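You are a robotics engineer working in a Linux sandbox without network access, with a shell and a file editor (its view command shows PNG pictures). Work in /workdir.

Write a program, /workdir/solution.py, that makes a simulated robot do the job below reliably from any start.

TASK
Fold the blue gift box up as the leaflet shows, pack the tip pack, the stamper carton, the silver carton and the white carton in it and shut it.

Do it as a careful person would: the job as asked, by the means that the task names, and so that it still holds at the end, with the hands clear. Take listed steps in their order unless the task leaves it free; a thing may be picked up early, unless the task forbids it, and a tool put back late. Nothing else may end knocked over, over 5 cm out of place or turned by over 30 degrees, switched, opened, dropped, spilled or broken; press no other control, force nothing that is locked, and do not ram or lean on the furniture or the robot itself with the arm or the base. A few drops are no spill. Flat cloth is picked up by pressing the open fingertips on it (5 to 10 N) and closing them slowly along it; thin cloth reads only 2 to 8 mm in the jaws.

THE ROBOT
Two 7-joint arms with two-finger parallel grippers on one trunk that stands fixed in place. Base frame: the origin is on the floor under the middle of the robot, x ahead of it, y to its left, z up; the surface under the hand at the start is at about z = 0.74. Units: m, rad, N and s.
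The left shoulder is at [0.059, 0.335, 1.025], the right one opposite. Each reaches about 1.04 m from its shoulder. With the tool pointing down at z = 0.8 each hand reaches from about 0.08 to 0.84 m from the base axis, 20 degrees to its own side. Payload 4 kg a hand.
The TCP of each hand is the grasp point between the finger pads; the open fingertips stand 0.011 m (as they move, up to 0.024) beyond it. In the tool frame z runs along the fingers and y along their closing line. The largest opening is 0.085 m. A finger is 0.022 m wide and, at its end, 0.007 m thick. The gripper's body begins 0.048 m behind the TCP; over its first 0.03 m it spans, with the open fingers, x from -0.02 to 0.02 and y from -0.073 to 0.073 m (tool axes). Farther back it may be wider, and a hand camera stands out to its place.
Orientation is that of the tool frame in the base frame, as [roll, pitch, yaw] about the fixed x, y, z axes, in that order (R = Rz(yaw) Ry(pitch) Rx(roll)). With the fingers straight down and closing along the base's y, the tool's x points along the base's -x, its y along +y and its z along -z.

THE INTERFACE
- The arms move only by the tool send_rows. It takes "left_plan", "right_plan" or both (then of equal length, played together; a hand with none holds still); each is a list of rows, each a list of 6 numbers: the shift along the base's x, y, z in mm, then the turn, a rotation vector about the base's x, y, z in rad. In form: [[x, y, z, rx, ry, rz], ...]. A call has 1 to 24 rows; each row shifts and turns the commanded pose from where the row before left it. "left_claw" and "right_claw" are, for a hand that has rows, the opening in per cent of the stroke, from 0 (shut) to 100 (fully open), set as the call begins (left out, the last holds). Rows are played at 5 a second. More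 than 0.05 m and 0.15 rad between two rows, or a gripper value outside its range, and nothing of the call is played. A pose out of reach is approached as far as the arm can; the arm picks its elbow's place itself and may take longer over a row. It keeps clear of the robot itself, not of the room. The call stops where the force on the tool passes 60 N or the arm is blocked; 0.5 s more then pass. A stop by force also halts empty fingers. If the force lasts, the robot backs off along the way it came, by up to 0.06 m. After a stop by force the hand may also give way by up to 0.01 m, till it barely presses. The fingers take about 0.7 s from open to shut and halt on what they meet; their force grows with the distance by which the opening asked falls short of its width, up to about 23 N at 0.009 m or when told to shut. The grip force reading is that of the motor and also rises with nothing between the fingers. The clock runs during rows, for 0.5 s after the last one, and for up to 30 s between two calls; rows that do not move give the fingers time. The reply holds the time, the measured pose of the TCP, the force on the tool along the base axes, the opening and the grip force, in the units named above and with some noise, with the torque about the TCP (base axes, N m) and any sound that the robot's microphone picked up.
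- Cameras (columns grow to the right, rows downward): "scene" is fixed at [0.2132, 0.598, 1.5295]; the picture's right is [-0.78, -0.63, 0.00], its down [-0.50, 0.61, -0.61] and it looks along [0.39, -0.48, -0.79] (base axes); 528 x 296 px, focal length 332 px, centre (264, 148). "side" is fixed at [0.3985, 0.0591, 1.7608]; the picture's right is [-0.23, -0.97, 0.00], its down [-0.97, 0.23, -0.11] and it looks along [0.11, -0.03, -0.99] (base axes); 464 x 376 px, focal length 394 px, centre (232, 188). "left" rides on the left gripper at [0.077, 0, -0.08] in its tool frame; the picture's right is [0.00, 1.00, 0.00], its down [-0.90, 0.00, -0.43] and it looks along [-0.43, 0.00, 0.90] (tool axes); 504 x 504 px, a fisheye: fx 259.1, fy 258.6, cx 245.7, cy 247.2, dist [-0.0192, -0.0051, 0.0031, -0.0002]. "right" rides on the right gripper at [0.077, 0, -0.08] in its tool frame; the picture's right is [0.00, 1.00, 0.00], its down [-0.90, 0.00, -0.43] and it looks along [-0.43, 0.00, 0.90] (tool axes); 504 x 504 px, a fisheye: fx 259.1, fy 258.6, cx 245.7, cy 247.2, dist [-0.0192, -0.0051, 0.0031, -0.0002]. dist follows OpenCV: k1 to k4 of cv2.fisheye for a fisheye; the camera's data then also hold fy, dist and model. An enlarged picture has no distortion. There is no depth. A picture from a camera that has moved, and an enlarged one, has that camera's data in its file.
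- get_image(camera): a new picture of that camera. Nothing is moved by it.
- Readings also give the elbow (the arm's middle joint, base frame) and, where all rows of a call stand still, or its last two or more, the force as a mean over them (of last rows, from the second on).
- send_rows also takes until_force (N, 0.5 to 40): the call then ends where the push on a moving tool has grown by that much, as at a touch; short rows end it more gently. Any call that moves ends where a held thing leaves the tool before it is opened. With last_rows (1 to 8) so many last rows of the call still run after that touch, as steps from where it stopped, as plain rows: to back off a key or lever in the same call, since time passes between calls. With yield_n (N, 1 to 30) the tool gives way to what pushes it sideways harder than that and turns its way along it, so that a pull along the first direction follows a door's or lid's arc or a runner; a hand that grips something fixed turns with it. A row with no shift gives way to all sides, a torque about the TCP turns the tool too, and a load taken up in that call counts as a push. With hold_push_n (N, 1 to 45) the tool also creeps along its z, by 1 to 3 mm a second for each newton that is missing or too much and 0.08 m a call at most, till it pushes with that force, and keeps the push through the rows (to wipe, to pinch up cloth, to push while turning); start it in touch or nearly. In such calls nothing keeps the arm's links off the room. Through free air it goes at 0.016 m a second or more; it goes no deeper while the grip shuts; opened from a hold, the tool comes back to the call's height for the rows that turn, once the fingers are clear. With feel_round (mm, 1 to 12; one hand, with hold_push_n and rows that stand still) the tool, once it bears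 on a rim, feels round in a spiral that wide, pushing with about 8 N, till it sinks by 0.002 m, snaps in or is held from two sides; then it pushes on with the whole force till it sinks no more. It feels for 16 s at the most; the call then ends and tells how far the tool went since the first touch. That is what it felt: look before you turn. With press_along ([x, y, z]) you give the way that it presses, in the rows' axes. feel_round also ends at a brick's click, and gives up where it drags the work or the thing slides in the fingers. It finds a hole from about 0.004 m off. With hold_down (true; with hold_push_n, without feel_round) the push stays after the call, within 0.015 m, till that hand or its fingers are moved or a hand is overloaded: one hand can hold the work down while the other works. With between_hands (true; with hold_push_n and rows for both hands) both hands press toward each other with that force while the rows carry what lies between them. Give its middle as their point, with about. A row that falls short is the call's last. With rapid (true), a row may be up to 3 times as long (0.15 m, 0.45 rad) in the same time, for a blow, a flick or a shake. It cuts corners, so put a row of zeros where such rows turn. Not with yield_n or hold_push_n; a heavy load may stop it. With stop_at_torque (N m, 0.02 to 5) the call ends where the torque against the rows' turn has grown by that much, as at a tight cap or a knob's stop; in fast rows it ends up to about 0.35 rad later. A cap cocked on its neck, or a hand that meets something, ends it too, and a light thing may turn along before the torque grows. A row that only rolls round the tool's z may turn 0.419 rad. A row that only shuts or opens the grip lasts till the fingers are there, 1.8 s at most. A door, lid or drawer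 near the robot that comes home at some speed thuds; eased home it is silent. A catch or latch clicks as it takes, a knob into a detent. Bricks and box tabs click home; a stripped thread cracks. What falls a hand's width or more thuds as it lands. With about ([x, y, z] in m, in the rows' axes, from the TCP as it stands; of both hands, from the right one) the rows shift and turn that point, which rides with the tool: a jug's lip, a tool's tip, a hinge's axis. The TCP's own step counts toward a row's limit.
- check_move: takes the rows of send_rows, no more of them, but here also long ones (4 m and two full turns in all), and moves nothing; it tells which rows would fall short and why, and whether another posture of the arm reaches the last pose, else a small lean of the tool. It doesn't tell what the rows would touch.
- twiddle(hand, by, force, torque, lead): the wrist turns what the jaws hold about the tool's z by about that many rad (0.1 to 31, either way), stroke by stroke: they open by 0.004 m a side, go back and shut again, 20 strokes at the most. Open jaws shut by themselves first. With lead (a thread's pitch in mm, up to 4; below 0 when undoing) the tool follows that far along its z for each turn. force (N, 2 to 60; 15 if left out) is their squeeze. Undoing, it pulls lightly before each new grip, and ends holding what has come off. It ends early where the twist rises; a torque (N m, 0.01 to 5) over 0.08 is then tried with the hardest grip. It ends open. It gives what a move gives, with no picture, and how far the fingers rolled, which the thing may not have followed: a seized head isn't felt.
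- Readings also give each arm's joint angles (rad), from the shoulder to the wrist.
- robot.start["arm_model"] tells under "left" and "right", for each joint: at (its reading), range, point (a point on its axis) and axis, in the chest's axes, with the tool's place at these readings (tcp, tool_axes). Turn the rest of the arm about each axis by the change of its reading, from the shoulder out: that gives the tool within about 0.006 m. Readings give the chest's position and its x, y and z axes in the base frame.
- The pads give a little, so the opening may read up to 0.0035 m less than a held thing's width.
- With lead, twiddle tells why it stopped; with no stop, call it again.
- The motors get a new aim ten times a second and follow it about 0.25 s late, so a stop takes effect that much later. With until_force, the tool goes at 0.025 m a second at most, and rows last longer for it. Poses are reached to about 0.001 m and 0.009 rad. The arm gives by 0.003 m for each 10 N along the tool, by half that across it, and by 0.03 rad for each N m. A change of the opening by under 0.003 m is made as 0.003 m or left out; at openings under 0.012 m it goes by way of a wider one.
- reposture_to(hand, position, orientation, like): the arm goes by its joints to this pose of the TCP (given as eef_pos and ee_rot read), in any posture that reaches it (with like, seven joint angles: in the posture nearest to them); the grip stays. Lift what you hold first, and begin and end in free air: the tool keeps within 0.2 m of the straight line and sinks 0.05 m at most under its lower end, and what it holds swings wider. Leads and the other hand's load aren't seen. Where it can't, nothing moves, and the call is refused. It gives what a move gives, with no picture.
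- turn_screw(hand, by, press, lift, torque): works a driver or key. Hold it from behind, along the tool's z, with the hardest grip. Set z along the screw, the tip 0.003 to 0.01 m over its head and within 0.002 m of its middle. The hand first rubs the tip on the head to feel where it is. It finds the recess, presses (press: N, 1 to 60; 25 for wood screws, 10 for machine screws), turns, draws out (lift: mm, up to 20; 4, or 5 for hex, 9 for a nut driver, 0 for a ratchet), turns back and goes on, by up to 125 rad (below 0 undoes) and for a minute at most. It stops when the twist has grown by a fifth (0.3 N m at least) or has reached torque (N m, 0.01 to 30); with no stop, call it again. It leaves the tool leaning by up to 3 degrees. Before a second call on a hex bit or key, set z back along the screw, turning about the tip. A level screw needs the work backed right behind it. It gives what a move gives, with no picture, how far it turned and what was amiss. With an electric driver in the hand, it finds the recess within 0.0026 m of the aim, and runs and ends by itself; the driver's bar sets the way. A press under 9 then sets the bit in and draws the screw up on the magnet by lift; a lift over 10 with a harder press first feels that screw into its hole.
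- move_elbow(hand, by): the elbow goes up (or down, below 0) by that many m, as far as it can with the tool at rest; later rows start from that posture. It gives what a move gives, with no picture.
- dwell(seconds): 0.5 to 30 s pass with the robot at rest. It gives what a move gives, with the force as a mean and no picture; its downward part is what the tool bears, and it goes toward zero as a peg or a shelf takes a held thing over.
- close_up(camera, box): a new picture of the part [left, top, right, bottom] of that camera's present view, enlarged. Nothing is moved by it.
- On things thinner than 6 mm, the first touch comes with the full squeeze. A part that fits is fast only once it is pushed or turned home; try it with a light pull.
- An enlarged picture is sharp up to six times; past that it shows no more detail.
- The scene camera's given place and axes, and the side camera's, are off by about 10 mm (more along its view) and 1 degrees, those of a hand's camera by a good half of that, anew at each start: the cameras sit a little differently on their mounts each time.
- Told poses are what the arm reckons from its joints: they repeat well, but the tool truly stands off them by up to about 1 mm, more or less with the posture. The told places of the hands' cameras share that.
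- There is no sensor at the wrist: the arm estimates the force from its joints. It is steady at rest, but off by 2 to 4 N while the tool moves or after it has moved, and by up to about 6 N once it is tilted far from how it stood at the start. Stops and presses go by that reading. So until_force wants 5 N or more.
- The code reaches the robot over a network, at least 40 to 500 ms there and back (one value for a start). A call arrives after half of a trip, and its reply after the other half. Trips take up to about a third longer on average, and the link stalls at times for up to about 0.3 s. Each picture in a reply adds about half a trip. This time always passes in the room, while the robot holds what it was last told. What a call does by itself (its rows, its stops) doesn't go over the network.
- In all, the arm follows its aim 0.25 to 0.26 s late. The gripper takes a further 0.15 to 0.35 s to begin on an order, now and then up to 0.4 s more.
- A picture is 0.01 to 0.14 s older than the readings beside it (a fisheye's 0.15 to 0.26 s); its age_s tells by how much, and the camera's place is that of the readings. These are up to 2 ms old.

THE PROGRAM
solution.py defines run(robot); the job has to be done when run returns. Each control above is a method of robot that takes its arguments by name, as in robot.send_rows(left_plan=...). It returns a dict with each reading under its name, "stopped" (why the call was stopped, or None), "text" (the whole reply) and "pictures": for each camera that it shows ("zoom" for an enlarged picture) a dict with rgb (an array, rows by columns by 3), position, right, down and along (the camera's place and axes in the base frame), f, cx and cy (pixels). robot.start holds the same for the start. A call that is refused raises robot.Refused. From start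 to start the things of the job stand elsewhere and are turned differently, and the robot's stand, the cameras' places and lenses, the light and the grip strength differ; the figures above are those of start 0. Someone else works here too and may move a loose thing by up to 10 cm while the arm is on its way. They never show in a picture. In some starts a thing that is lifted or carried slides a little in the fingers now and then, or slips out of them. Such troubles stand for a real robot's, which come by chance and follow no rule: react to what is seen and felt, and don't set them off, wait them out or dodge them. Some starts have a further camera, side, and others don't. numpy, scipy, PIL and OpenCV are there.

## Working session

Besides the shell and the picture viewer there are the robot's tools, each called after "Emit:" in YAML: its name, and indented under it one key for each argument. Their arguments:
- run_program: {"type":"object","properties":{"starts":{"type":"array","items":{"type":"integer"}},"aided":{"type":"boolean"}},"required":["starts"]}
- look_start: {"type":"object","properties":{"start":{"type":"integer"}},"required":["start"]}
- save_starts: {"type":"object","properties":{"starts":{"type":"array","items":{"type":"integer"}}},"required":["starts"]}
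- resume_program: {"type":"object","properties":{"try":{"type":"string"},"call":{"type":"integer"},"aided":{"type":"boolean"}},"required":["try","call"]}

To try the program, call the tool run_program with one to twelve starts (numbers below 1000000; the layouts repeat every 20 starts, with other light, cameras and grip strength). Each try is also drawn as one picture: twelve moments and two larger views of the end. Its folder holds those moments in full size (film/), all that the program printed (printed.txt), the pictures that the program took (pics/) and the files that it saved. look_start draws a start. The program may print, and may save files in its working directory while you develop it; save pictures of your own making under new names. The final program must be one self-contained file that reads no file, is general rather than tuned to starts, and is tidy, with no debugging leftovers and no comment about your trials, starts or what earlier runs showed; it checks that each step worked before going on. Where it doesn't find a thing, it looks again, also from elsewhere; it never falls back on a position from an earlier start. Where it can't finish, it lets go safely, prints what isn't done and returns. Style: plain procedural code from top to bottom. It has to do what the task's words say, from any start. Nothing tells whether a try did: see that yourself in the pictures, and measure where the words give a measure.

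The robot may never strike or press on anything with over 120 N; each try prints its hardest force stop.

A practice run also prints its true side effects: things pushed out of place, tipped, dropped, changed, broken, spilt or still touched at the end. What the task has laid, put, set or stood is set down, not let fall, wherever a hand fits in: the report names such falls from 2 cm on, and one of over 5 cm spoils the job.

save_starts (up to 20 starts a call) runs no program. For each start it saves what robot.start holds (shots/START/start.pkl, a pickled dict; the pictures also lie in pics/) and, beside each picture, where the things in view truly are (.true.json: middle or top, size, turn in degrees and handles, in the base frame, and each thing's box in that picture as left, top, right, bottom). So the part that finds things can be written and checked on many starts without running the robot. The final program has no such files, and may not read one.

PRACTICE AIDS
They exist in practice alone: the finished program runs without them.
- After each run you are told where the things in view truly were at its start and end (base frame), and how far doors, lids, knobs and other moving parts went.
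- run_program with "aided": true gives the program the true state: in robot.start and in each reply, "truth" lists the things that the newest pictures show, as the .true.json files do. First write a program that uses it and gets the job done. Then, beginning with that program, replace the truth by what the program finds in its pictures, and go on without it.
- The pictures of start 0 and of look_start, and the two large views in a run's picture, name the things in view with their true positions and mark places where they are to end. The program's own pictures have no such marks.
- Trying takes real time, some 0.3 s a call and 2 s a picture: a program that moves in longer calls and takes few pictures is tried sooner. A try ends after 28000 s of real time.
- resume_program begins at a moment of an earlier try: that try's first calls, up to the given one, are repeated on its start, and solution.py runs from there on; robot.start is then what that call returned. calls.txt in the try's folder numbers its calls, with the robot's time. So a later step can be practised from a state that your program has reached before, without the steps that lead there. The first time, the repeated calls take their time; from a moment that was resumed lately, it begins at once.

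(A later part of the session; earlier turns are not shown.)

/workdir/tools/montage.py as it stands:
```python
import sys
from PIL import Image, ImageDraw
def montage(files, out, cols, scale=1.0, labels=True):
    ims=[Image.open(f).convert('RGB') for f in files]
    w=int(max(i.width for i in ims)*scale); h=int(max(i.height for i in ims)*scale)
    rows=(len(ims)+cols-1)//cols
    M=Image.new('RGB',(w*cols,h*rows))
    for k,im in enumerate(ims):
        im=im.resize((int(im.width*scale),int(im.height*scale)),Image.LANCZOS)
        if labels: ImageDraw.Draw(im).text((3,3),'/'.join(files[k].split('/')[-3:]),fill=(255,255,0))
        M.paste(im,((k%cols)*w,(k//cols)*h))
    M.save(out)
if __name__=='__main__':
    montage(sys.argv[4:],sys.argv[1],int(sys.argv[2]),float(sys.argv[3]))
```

Emit:
run_program:
  starts: [2,3,6,8,11,13,14,16]
  aided: true

```text
start 2: the program ran to its end; ended at 36 s after 22 calls; force stops 0; side effects: none; picture: runs/048_start2/film.png
truly, at the start (base frame, m): blue gift box middle [0.393, 0.083, 0.741], turned -71.0 degrees; tip pack middle [0.651, -0.121, 0.756], turned 85.0 degrees; blue gift box inside top [0.394, 0.083, 0.743], turned -71.0 degrees; stamper carton middle [0.578, -0.118, 0.76], turned 88.0 degrees; silver carton middle [0.51, -0.115, 0.759], turned 86.0 degrees; white carton middle [0.447, -0.112, 0.759], turned 87.0 degrees; blue gift box back wall middle [0.479, 0.112, 0.741], turned to -0.0 degrees (shut 90.0, open 0.0); blue gift box left back ear middle [0.444, 0.212, 0.741], turned to 0.0 degrees (shut 90.0, open 0.0); blue gift box left side middle [0.359, 0.183, 0.741], turned to -0.0 degrees (shut 90.0, open 0.0); blue gift box lid middle [0.56, 0.14, 0.741], turned to -0.0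 degrees (shut 90.0, open 0.0); blue gift box right back ear middle [0.512, 0.012, 0.741], turned to 0.0 degrees (shut 90.0, open 0.0); blue gift box left lid wing middle [0.532, 0.23, 0.741], turned to 0.0 degrees (shut 90.0, open 0.0); blue gift box right side middle [0.427, -0.017, 0.741], turned to -0.0 degrees (shut 90.0, open 0.0); blue gift box front wall middle [0.307, 0.054, 0.741], turned to -0.0 degrees (shut 90.0, open 0.0); cream parts board middle [0.546, -0.116, 0.744], turned 88.0 degrees; blue gift box right lid wing middle [0.593, 0.051, 0.741], turned to 0.0 degrees (shut 90.0, open 0.0)
truly, at the end (base frame, m): blue gift box middle [0.393, 0.083, 0.741], turned -71.0 degrees; tip pack middle [0.651, -0.121, 0.756], turned 85.0 degrees; blue gift box inside top [0.394, 0.083, 0.743], turned -71.0 degrees; stamper carton middle [0.578, -0.118, 0.76], turned 88.0 degrees; silver carton middle [0.51, -0.115, 0.759], turned 86.0 degrees; white carton middle [0.447, -0.112, 0.759], turned 87.0 degrees; cream parts board middle [0.546, -0.116, 0.744], turned 88.0 degrees; blue gift box right back ear middle [0.512, 0.012, 0.741], turned to 0.0 degrees (shut 90.0, open 0.0); blue gift box right side middle [0.427, -0.017, 0.741], turned to -0.0 degrees (shut 90.0, open 0.0); blue gift box right front ear middle [0.339, -0.047, 0.741], turned to -0.0 degrees (shut 90.0, open 0.0); blue gift box right lid wing middle [0.593, 0.051, 0.741], turned to 0.0 degrees (shut 90.0, open 0.0); blue gift box back wall middle [0.479, 0.112, 0.741], turned to -0.0 degrees (shut 90.0, open 0.0); blue gift box lid middle [0.56, 0.14, 0.741], turned to -0.0 degrees (shut 90.0, open 0.0); blue gift box front wall middle [0.307, 0.054, 0.741], turned to -0.0 degrees (shut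 90.0, open 0.0); blue gift box wall top middle [0.281, 0.045, 0.741], turned to -0.0 degrees (shut 90.0, open 0.0); blue gift box left back ear middle [0.444, 0.212, 0.741], turned to 0.0 degrees (shut 90.0, open 0.0)
truly, parts that move: blue gift box back wall turns from 90 (shut) to 0 (open) degrees: -0 at the start, -0 to -0 on the way, -0 at the end; blue gift box left back ear turns from 90 (shut) to 0 (open) degrees: 0 at the start, 0 to 0 on the way, 0 at the end; blue gift box left side turns from 90 (shut) to 0 (open) degrees: -0 at the start, -0 to -0 on the way, -0 at the end; blue gift box lid turns from 90 (shut) to 0 (open) degrees: -0 at the start, -0 to -0 on the way, -0 at the end; blue gift box right back ear turns from 90 (shut) to 0 (open) degrees: 0 at the start, 0 to 0 on the way, 0 at the end; blue gift box left lid wing turns from 90 (shut) to 0 (open) degrees: 0 at the start, 0 to 0 on the way, 0 at the end; blue gift box right side turns from 90 (shut) to 0 (open) degrees: -0 at the start, -0 to -0 on the way, -0 at the end; blue gift box front wall turns from 90 (shut) to 0 (open) degrees: -0 at the start, -0 to -0 on the way, -0 at the end
[ 441.9  127.1 1069.7 -180.    -0.     0.2] [ 504.6 -298.5 1058.3  180.    -0.1   -0. ]
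    left 0.61 0.37 0.25 1.70 -0.11 1.08 -1.89 [ 189.   246.9 1417. ]
    right 0.79 0.59 0.20 1.36 -0.12 1.21 -2.15 [ 230.  -165.9 1372.9]
35.3

start 3: the program ran to its end; ended at 35 s after 22 calls; force stops 0; side effects: none; picture: runs/048_start3/film.png
truly, at the start (base frame, m): blue gift box middle [0.437, 0.119, 0.741], turned -67.0 degrees; tip pack middle [0.661, -0.232, 0.756], turned 62.0 degrees; blue gift box inside top [0.439, 0.12, 0.743], turned -67.0 degrees; stamper carton middle [0.595, -0.202, 0.76], turned 65.0 degrees; silver carton middle [0.533, -0.173, 0.759], turned 63.0 degrees; white carton middle [0.475, -0.146, 0.759], turned 64.0 degrees; blue gift box back wall middle [0.521, 0.154, 0.741], turned to -0.0 degrees (shut 90.0, open 0.0); blue gift box left back ear middle [0.48, 0.251, 0.741], turned to 0.0 degrees (shut 90.0, open 0.0); blue gift box left lid wing middle [0.566, 0.275, 0.741], turned to 0.0 degrees (shut 90.0, open 0.0); blue gift box lid middle [0.6, 0.186, 0.741], turned to -0.0 degrees (shut 90.0, open 0.0); cream parts board middle [0.566, -0.188, 0.744], turned 65.0 degrees; blue gift box left side middle [0.397, 0.217, 0.741], turned to -0.0 degrees (shut 90.0, open 0.0); blue gift box right back ear middle [0.561, 0.056, 0.741], turned to 0.0 degrees (shut 90.0, open 0.0); blue gift box right lid wing middle [0.639, 0.1, 0.741], turned to 0.0 degrees (shut 90.0, open 0.0); blue gift box lid flap middle [0.675, 0.217, 0.741], turned to -0.0 degrees (shut 90.0, open 0.0); blue gift box right side middle [0.478, 0.021, 0.741], turned to -0.0 degrees (shut 90.0, open 0.0)
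truly, at the end (base frame, m): blue gift box middle [0.437, 0.119, 0.741], turned -67.0 degrees; tip pack middle [0.661, -0.232, 0.756], turned 62.0 degrees; blue gift box inside top [0.439, 0.12, 0.743], turned -67.0 degrees; stamper carton middle [0.595, -0.202, 0.76], turned 65.0 degrees; silver carton middle [0.533, -0.173, 0.759], turned 63.0 degrees; white carton middle [0.475, -0.146, 0.759], turned 64.0 degrees; cream parts board middle [0.566, -0.188, 0.744], turned 65.0 degrees; blue gift box right side middle [0.478, 0.021, 0.741], turned to -0.0 degrees (shut 90.0, open 0.0); blue gift box right front ear middle [0.392, -0.014, 0.741], turned to -0.0 degrees (shut 90.0, open 0.0); blue gift box right back ear middle [0.561, 0.056, 0.741], turned to 0.0 degrees (shut 90.0, open 0.0); blue gift box left back ear middle [0.48, 0.251, 0.741], turned to 0.0 degrees (shut 90.0, open 0.0); blue gift box left lid wing middle [0.566, 0.275, 0.741], turned to 0.0 degrees (shut 90.0, open 0.0); blue gift box right lid wing middle [0.639, 0.1, 0.741], turned to 0.0 degrees (shut 90.0, open 0.0); blue gift box left side middle [0.397, 0.217, 0.741], turned to -0.0 degrees (shut 90.0, open 0.0); blue gift box front wall middle [0.353, 0.084, 0.741], turned to -0.0 degrees (shut 90.0, open 0.0); blue gift box wall top middle [0.328, 0.074, 0.741], turned to -0.0 degrees (shut 90.0, open 0.0)
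truly, parts that move: blue gift box back wall turns from 90 (shut) to 0 (open) degrees: -0 at the start, -0 to -0 on the way, -0 at the end; blue gift box left back ear turns from 90 (shut) to 0 (open) degrees: 0 at the start, 0 to 0 on the way, 0 at the end; blue gift box left lid wing turns from 90 (shut) to 0 (open) degrees: 0 at the start, 0 to 0 on the way, 0 at the end; blue gift box lid turns from 90 (shut) to 0 (open) degrees: -0 at the start, -0 to -0 on the way, -0 at the end; blue gift box left side turns from 90 (shut) to 0 (open) degrees: -0 at the start, -0 to -0 on the way, -0 at the end; blue gift box right back ear turns from 90 (shut) to 0 (open) degrees: 0 at the start, 0 to 0 on the way, 0 at the end; blue gift box right lid wing turns from 90 (shut) to 0 (open) degrees: 0 at the start, 0 to 0 on the way, 0 at the end; blue gift box lid flap turns from 90 (shut) to 0 (open) degrees: -0 at the start, -0 to -0 on the way, -0 at the end
[ 504.7  201.8  975.7 -180.    -0.1   -0. ] [ 517.1 -279.6  978.6  180.     0.     0. ]
    left 0.57 0.37 0.20 1.70 -0.08 1.09 -1.92 [ 191.   251.1 1417. ]
    right 0.81 0.59 0.23 1.36 -0.14 1.21 -2.14 [ 227.  -162.8 1373. ]
34.7

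start 6: the program ran to its end; ended at 36 s after 22 calls; force stops 0; side effects: none; picture: runs/048_start6/film.png
truly, at the start (base frame, m): blue gift box middle [0.469, 0.144, 0.741], turned -29.0 degrees; tip pack middle [0.45, -0.114, 0.756], turned -100.0 degrees; blue gift box inside top [0.469, 0.146, 0.743], turned -29.0 degrees; stamper carton middle [0.522, -0.123, 0.76], turned -97.0 degrees; silver carton middle [0.589, -0.132, 0.759], turned -99.0 degrees; white carton middle [0.653, -0.14, 0.759], turned -98.0 degrees; cream parts board middle [0.554, -0.127, 0.744], turned -97.0 degrees; blue gift box left side middle [0.376, 0.195, 0.741], turned to -0.0 degrees (shut 90.0, open 0.0); blue gift box back wall middle [0.513, 0.224, 0.741], turned to -0.0 degrees (shut 90.0, open 0.0); blue gift box left back ear middle [0.42, 0.274, 0.741], turned to 0.0 degrees (shut 90.0, open 0.0); blue gift box front wall middle [0.425, 0.065, 0.741], turned to -0.0 degrees (shut 90.0, open 0.0); blue gift box left front ear middle [0.331, 0.114, 0.741], turned to -0.0 degrees (shut 90.0, open 0.0); blue gift box wall top middle [0.411, 0.041, 0.741], turned to -0.0 degrees (shut 90.0, open 0.0); blue gift box right side middle [0.561, 0.093, 0.741], turned to -0.0 degrees (shut 90.0, open 0.0); blue gift box inner wall middle [0.398, 0.017, 0.741], turned to 0.0 degrees (shut 90.0, open 0.0); blue gift box right back ear middle [0.605, 0.172, 0.741], turned to 0.0 degrees (shut 90.0, open 0.0)
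truly, at the end (base frame, m): blue gift box middle [0.469, 0.144, 0.741], turned -29.0 degrees; tip pack middle [0.45, -0.114, 0.756], turned -100.0 degrees; blue gift box inside top [0.469, 0.146, 0.743], turned -29.0 degrees; stamper carton middle [0.522, -0.123, 0.76], turned -97.0 degrees; silver carton middle [0.589, -0.132, 0.759], turned -99.0 degrees; white carton middle [0.653, -0.14, 0.759], turned -98.0 degrees; cream parts board middle [0.554, -0.127, 0.744], turned -97.0 degrees; blue gift box right front ear middle [0.516, 0.012, 0.741], turned to -0.0 degrees (shut 90.0, open 0.0); blue gift box right side middle [0.561, 0.093, 0.741], turned to -0.0 degrees (shut 90.0, open 0.0); blue gift box left lid wing middle [0.472, 0.347, 0.741], turned to 0.0 degrees (shut 90.0, open 0.0); blue gift box inner wall middle [0.398, 0.017, 0.741], turned to 0.0 degrees (shut 90.0, open 0.0); blue gift box wall top middle [0.411, 0.041, 0.741], turned to -0.0 degrees (shut 90.0, open 0.0); blue gift box front wall middle [0.425, 0.065, 0.741], turned to -0.0 degrees (shut 90.0, open 0.0); blue gift box left back ear middle [0.42, 0.274, 0.741], turned to 0.0 degrees (shut 90.0, open 0.0); blue gift box lid middle [0.554, 0.299, 0.741], turned to -0.0 degrees (shut 90.0, open 0.0); blue gift box lid flap middle [0.593, 0.369, 0.741], turned to -0.0 degrees (shut 90.0, open 0.0)
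truly, parts that move: blue gift box left side turns from 90 (shut) to 0 (open) degrees: -0 at the start, -0 to -0 on the way, -0 at the end; blue gift box back wall turns from 90 (shut) to 0 (open) degrees: -0 at the start, -0 to -0 on the way, -0 at the end; blue gift box left back ear turns from 90 (shut) to 0 (open) degrees: 0 at the start, 0 to 0 on the way, 0 at the end; blue gift box front wall turns from 90 (shut) to 0 (open) degrees: -0 at the start, -0 to -0 on the way, -0 at the end; blue gift box left front ear turns from 90 (shut) to 0 (open) degrees: -0 at the start, -0 to -0 on the way, -0 at the end; blue gift box wall top turns from 90 (shut) to 0 (open) degrees: -0 at the start, -0 to -0 on the way, -0 at the end; blue gift box right side turns from 90 (shut) to 0 (open) degrees: -0 at the start, -0 to -0 on the way, -0 at the end; blue gift box inner wall turns from 90 (shut) to 0 (open) degrees: 0 at the start, 0 to 0 on the way, 0 at the end
[ 426.7  171.4 1057.7 -180.     0.    -0. ] [ 484.1 -247.4 1017.7  180.    -0.1   -0. ]
    left 0.72 0.38 0.40 1.70 -0.16 1.09 -1.84 [ 182.9  231.  1415. ]
    right 0.83 0.59 0.27 1.37 -0.16 1.20 -2.12 [ 223.  -158.9 1373. ]
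35.5

start 8: the program ran to its end; ended at 36 s after 22 calls; force stops 0; side effects: none; picture: runs/048_start8/film.png
truly, at the start (base frame, m): blue gift box middle [0.369, 0.127, 0.741], turned -73.0 degrees; tip pack middle [0.58, -0.152, 0.756], turned 90.0 degrees; blue gift box inside top [0.371, 0.127, 0.743], turned -73.0 degrees; stamper carton middle [0.507, -0.155, 0.76], turned 93.0 degrees; silver carton middle [0.439, -0.158, 0.759], turned 91.0 degrees; white carton middle [0.375, -0.161, 0.759], turned 92.0 degrees; blue gift box lid middle [0.538, 0.177, 0.741], turned to -0.0 degrees (shut 90.0, open 0.0); blue gift box right lid wing middle [0.568, 0.087, 0.741], turned to 0.0 degrees (shut 90.0, open 0.0); blue gift box back wall middle [0.456, 0.153, 0.741], turned to -0.0 degrees (shut 90.0, open 0.0); blue gift box right back ear middle [0.486, 0.052, 0.741], turned to 0.0 degrees (shut 90.0, open 0.0); blue gift box lid flap middle [0.616, 0.201, 0.741], turned to -0.0 degrees (shut 90.0, open 0.0); blue gift box left lid wing middle [0.514, 0.269, 0.741], turned to 0.0 degrees (shut 90.0, open 0.0); blue gift box left back ear middle [0.425, 0.254, 0.741], turned to 0.0 degrees (shut 90.0, open 0.0); cream parts board middle [0.475, -0.157, 0.744], turned 93.0 degrees; blue gift box right side middle [0.4, 0.026, 0.741], turned to -0.0 degrees (shut 90.0, open 0.0); blue gift box left side middle [0.339, 0.228, 0.741], turned to -0.0 degrees (shut 90.0, open 0.0)
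truly, at the end (base frame, m): blue gift box middle [0.369, 0.127, 0.741], turned -73.0 degrees; tip pack middle [0.58, -0.152, 0.756], turned 90.0 degrees; blue gift box inside top [0.371, 0.127, 0.743], turned -73.0 degrees; stamper carton middle [0.507, -0.155, 0.76], turned 93.0 degrees; silver carton middle [0.439, -0.158, 0.759], turned 91.0 degrees; white carton middle [0.375, -0.161, 0.759], turned 92.0 degrees; cream parts board middle [0.475, -0.157, 0.744], turned 93.0 degrees; blue gift box right side middle [0.4, 0.026, 0.741], turned to -0.0 degrees (shut 90.0, open 0.0); blue gift box right front ear middle [0.311, -0.001, 0.741], turned to -0.0 degrees (shut 90.0, open 0.0); blue gift box right back ear middle [0.486, 0.052, 0.741], turned to 0.0 degrees (shut 90.0, open 0.0); blue gift box left lid wing middle [0.514, 0.269, 0.741], turned to 0.0 degrees (shut 90.0, open 0.0); blue gift box left back ear middle [0.425, 0.254, 0.741], turned to 0.0 degrees (shut 90.0, open 0.0); blue gift box right lid wing middle [0.568, 0.087, 0.741], turned to 0.0 degrees (shut 90.0, open 0.0); blue gift box front wall middle [0.282, 0.101, 0.741], turned to -0.0 degrees (shut 90.0, open 0.0); blue gift box left side middle [0.339, 0.228, 0.741], turned to -0.0 degrees (shut 90.0, open 0.0); blue gift box wall top middle [0.256, 0.093, 0.741], turned to -0.0 degrees (shut 90.0, open 0.0)
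truly, parts that move: blue gift box lid turns from 90 (shut) to 0 (open) degrees: -0 at the start, -0 to -0 on the way, -0 at the end; blue gift box right lid wing turns from 90 (shut) to 0 (open) degrees: 0 at the start, 0 to 0 on the way, 0 at the end; blue gift box back wall turns from 90 (shut) to 0 (open) degrees: -0 at the start, -0 to -0 on the way, -0 at the end; blue gift box right back ear turns from 90 (shut) to 0 (open) degrees: 0 at the start, 0 to 0 on the way, 0 at the end; blue gift box lid flap turns from 90 (shut) to 0 (open) degrees: -0 at the start, -0 to -0 on the way, -0 at the end; blue gift box left lid wing turns from 90 (shut) to 0 (open) degrees: 0 at the start, 0 to 0 on the way, 0 at the end; blue gift box left back ear turns from 90 (shut) to 0 (open) degrees: 0 at the start, 0 to 0 on the way, 0 at the end; blue gift box right side turns from 90 (shut) to 0 (open) degrees: -0 at the start, -0 to -0 on the way, -0 at the end
[ 525.4  138.2 1017.9 -180.1   -0.    -0.1] [ 499.  -215.3 1061.   180.    -0.     0. ]
    left 0.65 0.38 0.30 1.70 -0.12 1.09 -1.87 [ 188.1  241.1 1415.8]
    right 0.84 0.59 0.28 1.36 -0.17 1.21 -2.12 [ 223.1 -158.  1372. ]
36.1

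start 11: the program ran to its end; ended at 38 s after 22 calls; force stops 0; side effects: none; picture: runs/048_start11/film.png
truly, at the start (base frame, m): blue gift box middle [0.465, 0.176, 0.741], turned -132.0 degrees; tip pack middle [0.352, -0.18, 0.756], turned -76.0 degrees; blue gift box inside top [0.466, 0.175, 0.743], turned -132.0 degrees; stamper carton middle [0.422, -0.159, 0.76], turned -73.0 degrees; silver carton middle [0.487, -0.14, 0.759], turned -75.0 degrees; white carton middle [0.548, -0.121, 0.759], turned -74.0 degrees; cream parts board middle [0.452, -0.15, 0.744], turned -73.0 degrees; blue gift box right side middle [0.394, 0.097, 0.741], turned to -0.0 degrees (shut 90.0, open 0.0); blue gift box right lid wing middle [0.535, -0.014, 0.741], turned to 0.0 degrees (shut 90.0, open 0.0); blue gift box back wall middle [0.532, 0.115, 0.741], turned to -0.0 degrees (shut 90.0, open 0.0); blue gift box front wall middle [0.397, 0.236, 0.741], turned to -0.0 degrees (shut 90.0, open 0.0); blue gift box right back ear middle [0.462, 0.037, 0.741], turned to 0.0 degrees (shut 90.0, open 0.0); blue gift box right front ear middle [0.325, 0.158, 0.741], turned to -0.0 degrees (shut 90.0, open 0.0); blue gift box wall top middle [0.376, 0.254, 0.741], turned to -0.0 degrees (shut 90.0, open 0.0); blue gift box left side middle [0.535, 0.255, 0.741], turned to -0.0 degrees (shut 90.0, open 0.0); blue gift box inner wall middle [0.356, 0.272, 0.741], turned to 0.0 degrees (shut 90.0, open 0.0)
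truly, at the end (base frame, m): blue gift box middle [0.465, 0.176, 0.741], turned -132.0 degrees; tip pack middle [0.352, -0.18, 0.756], turned -76.0 degrees; blue gift box inside top [0.466, 0.175, 0.743], turned -132.0 degrees; stamper carton middle [0.422, -0.159, 0.76], turned -73.0 degrees; silver carton middle [0.487, -0.14, 0.759], turned -75.0 degrees; white carton middle [0.548, -0.121, 0.759], turned -74.0 degrees; cream parts board middle [0.452, -0.15, 0.744], turned -73.0 degrees; blue gift box right lid wing middle [0.535, -0.014, 0.741], turned to 0.0 degrees (shut 90.0, open 0.0); blue gift box right back ear middle [0.462, 0.037, 0.741], turned to 0.0 degrees (shut 90.0, open 0.0); blue gift box lid flap middle [0.657, 0.004, 0.741], turned to -0.0 degrees (shut 90.0, open 0.0); blue gift box lid middle [0.596, 0.058, 0.741], turned to -0.0 degrees (shut 90.0, open 0.0); blue gift box left front ear middle [0.466, 0.316, 0.741], turned to -0.0 degrees (shut 90.0, open 0.0); blue gift box right side middle [0.394, 0.097, 0.741], turned to -0.0 degrees (shut 90.0, open 0.0); blue gift box back wall middle [0.532, 0.115, 0.741], turned to -0.0 degrees (shut 90.0, open 0.0); blue gift box inner wall middle [0.356, 0.272, 0.741], turned to 0.0 degrees (shut 90.0, open 0.0); blue gift box wall top middle [0.376, 0.254, 0.741], turned to -0.0 degrees (shut 90.0, open 0.0)
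truly, parts that move: blue gift box right side turns from 90 (shut) to 0 (open) degrees: -0 at the start, -0 to -0 on the way, -0 at the end; blue gift box right lid wing turns from 90 (shut) to 0 (open) degrees: 0 at the start, 0 to 0 on the way, 0 at the end; blue gift box back wall turns from 90 (shut) to 0 (open) degrees: -0 at the start, -0 to -0 on the way, -0 at the end; blue gift box front wall turns from 90 (shut) to 0 (open) degrees: -0 at the start, -0 to -0 on the way, -0 at the end; blue gift box right back ear turns from 90 (shut) to 0 (open) degrees: 0 at the start, 0 to 0 on the way, 0 at the end; blue gift box right front ear turns from 90 (shut) to 0 (open) degrees: -0 at the start, -0 to -0 on the way, -0 at the end; blue gift box wall top turns from 90 (shut) to 0 (open) degrees: -0 at the start, -0 to -0 on the way, -0 at the end; blue gift box left side turns from 90 (shut) to 0 (open) degrees: -0 at the start, -0 to -0 on the way, -0 at the end
[ 438.1  140.3 1083.  -179.9    0.    -0. ] [ 486.6 -242.4  998.2  180.    -0.1   -0. ]
    left 0.75 0.39 0.45 1.70 -0.19 1.10 -1.81 [ 181.9  224.1 1413.8]
    right 0.83 0.59 0.27 1.36 -0.16 1.20 -2.12 [ 222.9 -159.  1373. ]
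37.9

start 13: the program ran to its end; ended at 45 s after 22 calls; force stops 0; side effects: none; picture: runs/048_start13/film.png
truly, at the start (base frame, m): blue gift box middle [0.541, 0.17, 0.741], turned -101.0 degrees; tip pack middle [0.774, -0.218, 0.756], turned 53.0 degrees; blue gift box inside top [0.543, 0.17, 0.743], turned -101.0 degrees; stamper carton middle [0.713, -0.177, 0.76], turned 56.0 degrees; silver carton middle [0.657, -0.139, 0.759], turned 54.0 degrees; white carton middle [0.604, -0.104, 0.759], turned 55.0 degrees; blue gift box wall top middle [0.425, 0.192, 0.741], turned to -0.0 degrees (shut 90.0, open 0.0); blue gift box front wall middle [0.452, 0.187, 0.741], turned to -0.0 degrees (shut 90.0, open 0.0); blue gift box inner wall middle [0.398, 0.198, 0.741], turned to 0.0 degrees (shut 90.0, open 0.0); cream parts board middle [0.687, -0.159, 0.744], turned 56.0 degrees; blue gift box right front ear middle [0.43, 0.084, 0.741], turned to -0.0 degrees (shut 90.0, open 0.0); blue gift box right side middle [0.521, 0.066, 0.741], turned to -0.0 degrees (shut 90.0, open 0.0); blue gift box left front ear middle [0.47, 0.291, 0.741], turned to -0.0 degrees (shut 90.0, open 0.0); blue gift box left side middle [0.561, 0.274, 0.741], turned to -0.0 degrees (shut 90.0, open 0.0); blue gift box back wall middle [0.63, 0.153, 0.741], turned to -0.0 degrees (shut 90.0, open 0.0); blue gift box right back ear middle [0.61, 0.05, 0.741], turned to 0.0 degrees (shut 90.0, open 0.0)
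truly, at the end (base frame, m): blue gift box middle [0.541, 0.17, 0.741], turned -101.0 degrees; tip pack middle [0.774, -0.218, 0.756], turned 53.0 degrees; blue gift box inside top [0.543, 0.17, 0.743], turned -101.0 degrees; stamper carton middle [0.713, -0.177, 0.76], turned 56.0 degrees; silver carton middle [0.657, -0.139, 0.759], turned 54.0 degrees; white carton middle [0.604, -0.104, 0.759], turned 55.0 degrees; cream parts board middle [0.687, -0.159, 0.744], turned 56.0 degrees; blue gift box right lid wing middle [0.699, 0.043, 0.741], turned to 0.0 degrees (shut 90.0, open 0.0); blue gift box right back ear middle [0.61, 0.05, 0.741], turned to 0.0 degrees (shut 90.0, open 0.0); blue gift box right side middle [0.521, 0.066, 0.741], turned to -0.0 degrees (shut 90.0, open 0.0); blue gift box left front ear middle [0.47, 0.291, 0.741], turned to -0.0 degrees (shut 90.0, open 0.0); blue gift box lid middle [0.714, 0.137, 0.741], turned to -0.0 degrees (shut 90.0, open 0.0); blue gift box left side middle [0.561, 0.274, 0.741], turned to -0.0 degrees (shut 90.0, open 0.0); blue gift box back wall middle [0.63, 0.153, 0.741], turned to -0.0 degrees (shut 90.0, open 0.0); blue gift box lid flap middle [0.793, 0.122, 0.741], turned to -0.0 degrees (shut 90.0, open 0.0); blue gift box inner wall middle [0.398, 0.198, 0.741], turned to 0.0 degrees (shut 90.0, open 0.0)
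truly, parts that move: blue gift box wall top turns from 90 (shut) to 0 (open) degrees: -0 at the start, -0 to -0 on the way, -0 at the end; blue gift box front wall turns from 90 (shut) to 0 (open) degrees: -0 at the start, -0 to -0 on the way, -0 at the end; blue gift box inner wall turns from 90 (shut) to 0 (open) degrees: 0 at the start, 0 to 0 on the way, 0 at the end; blue gift box right front ear turns from 90 (shut) to 0 (open) degrees: -0 at the start, -0 to -0 on the way, -0 at the end; blue gift box right side turns from 90 (shut) to 0 (open) degrees: -0 at the start, -0 to -0 on the way, -0 at the end; blue gift box left front ear turns from 90 (shut) to 0 (open) degrees: -0 at the start, -0 to -0 on the way, -0 at the end; blue gift box left side turns from 90 (shut) to 0 (open) degrees: -0 at the start, -0 to -0 on the way, -0 at the end; blue gift box back wall turns from 90 (shut) to 0 (open) degrees: -0 at the start, -0 to -0 on the way, -0 at the end
[ 431.6  158.5 1074.5 -180.     0.    -0. ] [ 505.  -199.4 1025.8  180.1    0.1    0. ]
    left 0.72 0.38 0.40 1.70 -0.16 1.09 -1.84 [ 182.9  230.  1414.9]
    right 0.85 0.59 0.31 1.37 -0.18 1.21 -2.10 [ 220.2 -154.1 1372. ]
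43.7

start 14: the program ran to its end; ended at 44 s after 23 calls; force stops 0; side effects: none; picture: runs/048_start14/film.png
truly, at the start (base frame, m): blue gift box middle [0.389, 0.149, 0.741], turned -55.0 degrees; tip pack middle [0.438, -0.114, 0.756], turned -118.0 degrees; blue gift box inside top [0.391, 0.15, 0.743], turned -55.0 degrees; stamper carton middle [0.504, -0.144, 0.76], turned -115.0 degrees; silver carton middle [0.565, -0.173, 0.759], turned -117.0 degrees; white carton middle [0.623, -0.2, 0.759], turned -116.0 degrees; blue gift box right side middle [0.45, 0.063, 0.741], turned to -0.0 degrees (shut 90.0, open 0.0); cream parts board middle [0.533, -0.158, 0.744], turned -115.0 degrees; blue gift box right back ear middle [0.524, 0.114, 0.741], turned to 0.0 degrees (shut 90.0, open 0.0); blue gift box back wall middle [0.464, 0.201, 0.741], turned to -0.0 degrees (shut 90.0, open 0.0); blue gift box right front ear middle [0.374, 0.01, 0.741], turned to -0.0 degrees (shut 90.0, open 0.0); blue gift box front wall middle [0.315, 0.097, 0.741], turned to -0.0 degrees (shut 90.0, open 0.0); blue gift box wall top middle [0.292, 0.082, 0.741], turned to -0.0 degrees (shut 90.0, open 0.0); blue gift box right lid wing middle [0.591, 0.174, 0.741], turned to 0.0 degrees (shut 90.0, open 0.0); blue gift box lid middle [0.534, 0.25, 0.741], turned to -0.0 degrees (shut 90.0, open 0.0); blue gift box left side middle [0.329, 0.236, 0.741], turned to -0.0 degrees (shut 90.0, open 0.0)
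truly, at the end (base frame, m): blue gift box middle [0.389, 0.149, 0.741], turned -55.0 degrees; tip pack middle [0.438, -0.114, 0.756], turned -118.0 degrees; blue gift box inside top [0.391, 0.15, 0.743], turned -55.0 degrees; stamper carton middle [0.504, -0.144, 0.76], turned -115.0 degrees; silver carton middle [0.565, -0.173, 0.759], turned -117.0 degrees; white carton middle [0.623, -0.2, 0.759], turned -116.0 degrees; cream parts board middle [0.533, -0.158, 0.744], turned -115.0 degrees; blue gift box left lid wing middle [0.482, 0.33, 0.741], turned to 0.0 degrees (shut 90.0, open 0.0); blue gift box right side middle [0.45, 0.063, 0.741], turned to -0.0 degrees (shut 90.0, open 0.0); blue gift box left back ear middle [0.403, 0.287, 0.741], turned to 0.0 degrees (shut 90.0, open 0.0); blue gift box right front ear middle [0.374, 0.01, 0.741], turned to -0.0 degrees (shut 90.0, open 0.0); blue gift box lid middle [0.534, 0.25, 0.741], turned to -0.0 degrees (shut 90.0, open 0.0); blue gift box right back ear middle [0.524, 0.114, 0.741], turned to 0.0 degrees (shut 90.0, open 0.0); blue gift box lid flap middle [0.6, 0.296, 0.741], turned to -0.0 degrees (shut 90.0, open 0.0); blue gift box back wall middle [0.464, 0.201, 0.741], turned to -0.0 degrees (shut 90.0, open 0.0); blue gift box left side middle [0.329, 0.236, 0.741], turned to -0.0 degrees (shut 90.0, open 0.0)
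truly, parts that move: blue gift box right side turns from 90 (shut) to 0 (open) degrees: -0 at the start, -0 to -0 on the way, -0 at the end; blue gift box right back ear turns from 90 (shut) to 0 (open) degrees: 0 at the start, 0 to 0 on the way, 0 at the end; blue gift box back wall turns from 90 (shut) to 0 (open) degrees: -0 at the start, -0 to -0 on the way, -0 at the end; blue gift box right front ear turns from 90 (shut) to 0 (open) degrees: -0 at the start, -0 to -0 on the way, -0 at the end; blue gift box front wall turns from 90 (shut) to 0 (open) degrees: -0 at the start, -0 to -0 on the way, -0 at the end; blue gift box wall top turns from 90 (shut) to 0 (open) degrees: -0 at the start, -0 to -0 on the way, -0 at the end; blue gift box right lid wing turns from 90 (shut) to 0 (open) degrees: 0 at the start, 0 to 0 on the way, 0 at the end; blue gift box lid turns from 90 (shut) to 0 (open) degrees: -0 at the start, -0 to -0 on the way, -0 at the end
[ 445.2  114.3 1037.7 -180.     0.1    0.1] [ 547.2 -319.  1002.1 -179.9   -0.1   -0. ]
    left 0.62 0.37 0.26 1.70 -0.10 1.09 -1.90 [ 189.1  246.2 1415.9]
    right 1.08 0.66 0.72 1.38 -0.44 1.27 -1.90 [ 188.9 -103.  1354.9]
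44.1

start 16: the program ran to its end; ended at 33 s after 22 calls; force stops 0; side effects: none; picture: runs/048_start16/film.png
truly, at the start (base frame, m): blue gift box middle [0.39, 0.163, 0.741], turned -117.0 degrees; tip pack middle [0.407, -0.086, 0.756], turned -112.0 degrees; blue gift box inside top [0.392, 0.162, 0.743], turned -117.0 degrees; stamper carton middle [0.477, -0.109, 0.76], turned -109.0 degrees; silver carton middle [0.541, -0.131, 0.759], turned -111.0 degrees; white carton middle [0.602, -0.151, 0.759], turned -110.0 degrees; blue gift box left back ear middle [0.518, 0.217, 0.741], turned to 0.0 degrees (shut 90.0, open 0.0); blue gift box back wall middle [0.471, 0.123, 0.741], turned to -0.0 degrees (shut 90.0, open 0.0); blue gift box left lid wing middle [0.593, 0.168, 0.741], turned to 0.0 degrees (shut 90.0, open 0.0); blue gift box left side middle [0.437, 0.258, 0.741], turned to -0.0 degrees (shut 90.0, open 0.0); blue gift box lid middle [0.548, 0.084, 0.741], turned to -0.0 degrees (shut 90.0, open 0.0); cream parts board middle [0.507, -0.119, 0.744], turned -109.0 degrees; blue gift box lid flap middle [0.62, 0.048, 0.741], turned to -0.0 degrees (shut 90.0, open 0.0); blue gift box right back ear middle [0.424, 0.029, 0.741], turned to 0.0 degrees (shut 90.0, open 0.0); blue gift box right lid wing middle [0.508, -0.002, 0.741], turned to 0.0 degrees (shut 90.0, open 0.0); blue gift box left front ear middle [0.354, 0.299, 0.741], turned to -0.0 degrees (shut 90.0, open 0.0)
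truly, at the end (base frame, m): blue gift box middle [0.39, 0.163, 0.741], turned -117.0 degrees; tip pack middle [0.407, -0.086, 0.756], turned -112.0 degrees; blue gift box inside top [0.392, 0.162, 0.743], turned -117.0 degrees; stamper carton middle [0.477, -0.109, 0.76], turned -109.0 degrees; silver carton middle [0.541, -0.131, 0.759], turned -111.0 degrees; white carton middle [0.602, -0.151, 0.759], turned -110.0 degrees; cream parts board middle [0.507, -0.119, 0.744], turned -109.0 degrees; blue gift box right lid wing middle [0.508, -0.002, 0.741], turned to 0.0 degrees (shut 90.0, open 0.0); blue gift box lid flap middle [0.62, 0.048, 0.741], turned to -0.0 degrees (shut 90.0, open 0.0); blue gift box right back ear middle [0.424, 0.029, 0.741], turned to 0.0 degrees (shut 90.0, open 0.0); blue gift box lid middle [0.548, 0.084, 0.741], turned to -0.0 degrees (shut 90.0, open 0.0); blue gift box back wall middle [0.471, 0.123, 0.741], turned to -0.0 degrees (shut 90.0, open 0.0); blue gift box left front ear middle [0.354, 0.299, 0.741], turned to -0.0 degrees (shut 90.0, open 0.0); blue gift box left side middle [0.437, 0.258, 0.741], turned to -0.0 degrees (shut 90.0, open 0.0); blue gift box right side middle [0.343, 0.069, 0.741], turned to -0.0 degrees (shut 90.0, open 0.0); blue gift box left back ear middle [0.518, 0.217, 0.741], turned to 0.0 degrees (shut 90.0, open 0.0)
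truly, parts that move: blue gift box left back ear turns from 90 (shut) to 0 (open) degrees: 0 at the start, 0 to 0 on the way, 0 at the end; blue gift box back wall turns from 90 (shut) to 0 (open) degrees: -0 at the start, -0 to -0 on the way, -0 at the end; blue gift box left lid wing turns from 90 (shut) to 0 (open) degrees: 0 at the start, 0 to 0 on the way, 0 at the end; blue gift box left side turns from 90 (shut) to 0 (open) degrees: -0 at the start, -0 to -0 on the way, -0 at the end; blue gift box lid turns from 90 (shut) to 0 (open) degrees: -0 at the start, -0 to -0 on the way, -0 at the end; blue gift box lid flap turns from 90 (shut) to 0 (open) degrees: -0 at the start, -0 to -0 on the way, -0 at the end; blue gift box right back ear turns from 90 (shut) to 0 (open) degrees: 0 at the start, 0 to 0 on the way, 0 at the end; blue gift box right lid wing turns from 90 (shut) to 0 (open) degrees: 0 at the start, 0 to 0 on the way, 0 at the end
[ 509.8  188.5 1033.4 -179.9   -0.     0. ] [ 432.9 -154.1 1056.4  179.8    0.1   -0. ]
    left 0.54 0.37 0.15 1.69 -0.07 1.09 -1.93 [ 194.1  256.  1417.1]
    right 0.92 0.61 0.43 1.37 -0.25 1.22 -2.04 [ 210.8 -139.9 1369.1]
33.3
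```

```bash
cd /workdir; ls runs/048_start2/pics | head -50 | tr '\n' ' '; python3 tools/montage.py view/m.png 4 0.95 $(for s in 2 3 6 8 11 13 14 16; do ls runs/048_start$s/pics/*right.png | tail -1; done) $(ls runs/048_start8/pics/*left.png | tail -4)
```

```text
000_left.json 000_left.png 000_right.json 000_right.png 000_scene.json 000_scene.png 000_side.json 000_side.png 003_left.json 003_left.png 006_left.json 006_left.png 008_left.json 008_left.png 011_left.json 011_left.png 014_right.json 014_right.png 017_right.json 017_right.png 019_right.json 019_right.png 022_right.json 022_right.png 024_right.json 024_right.png 027_right.json 027_right.png 
```

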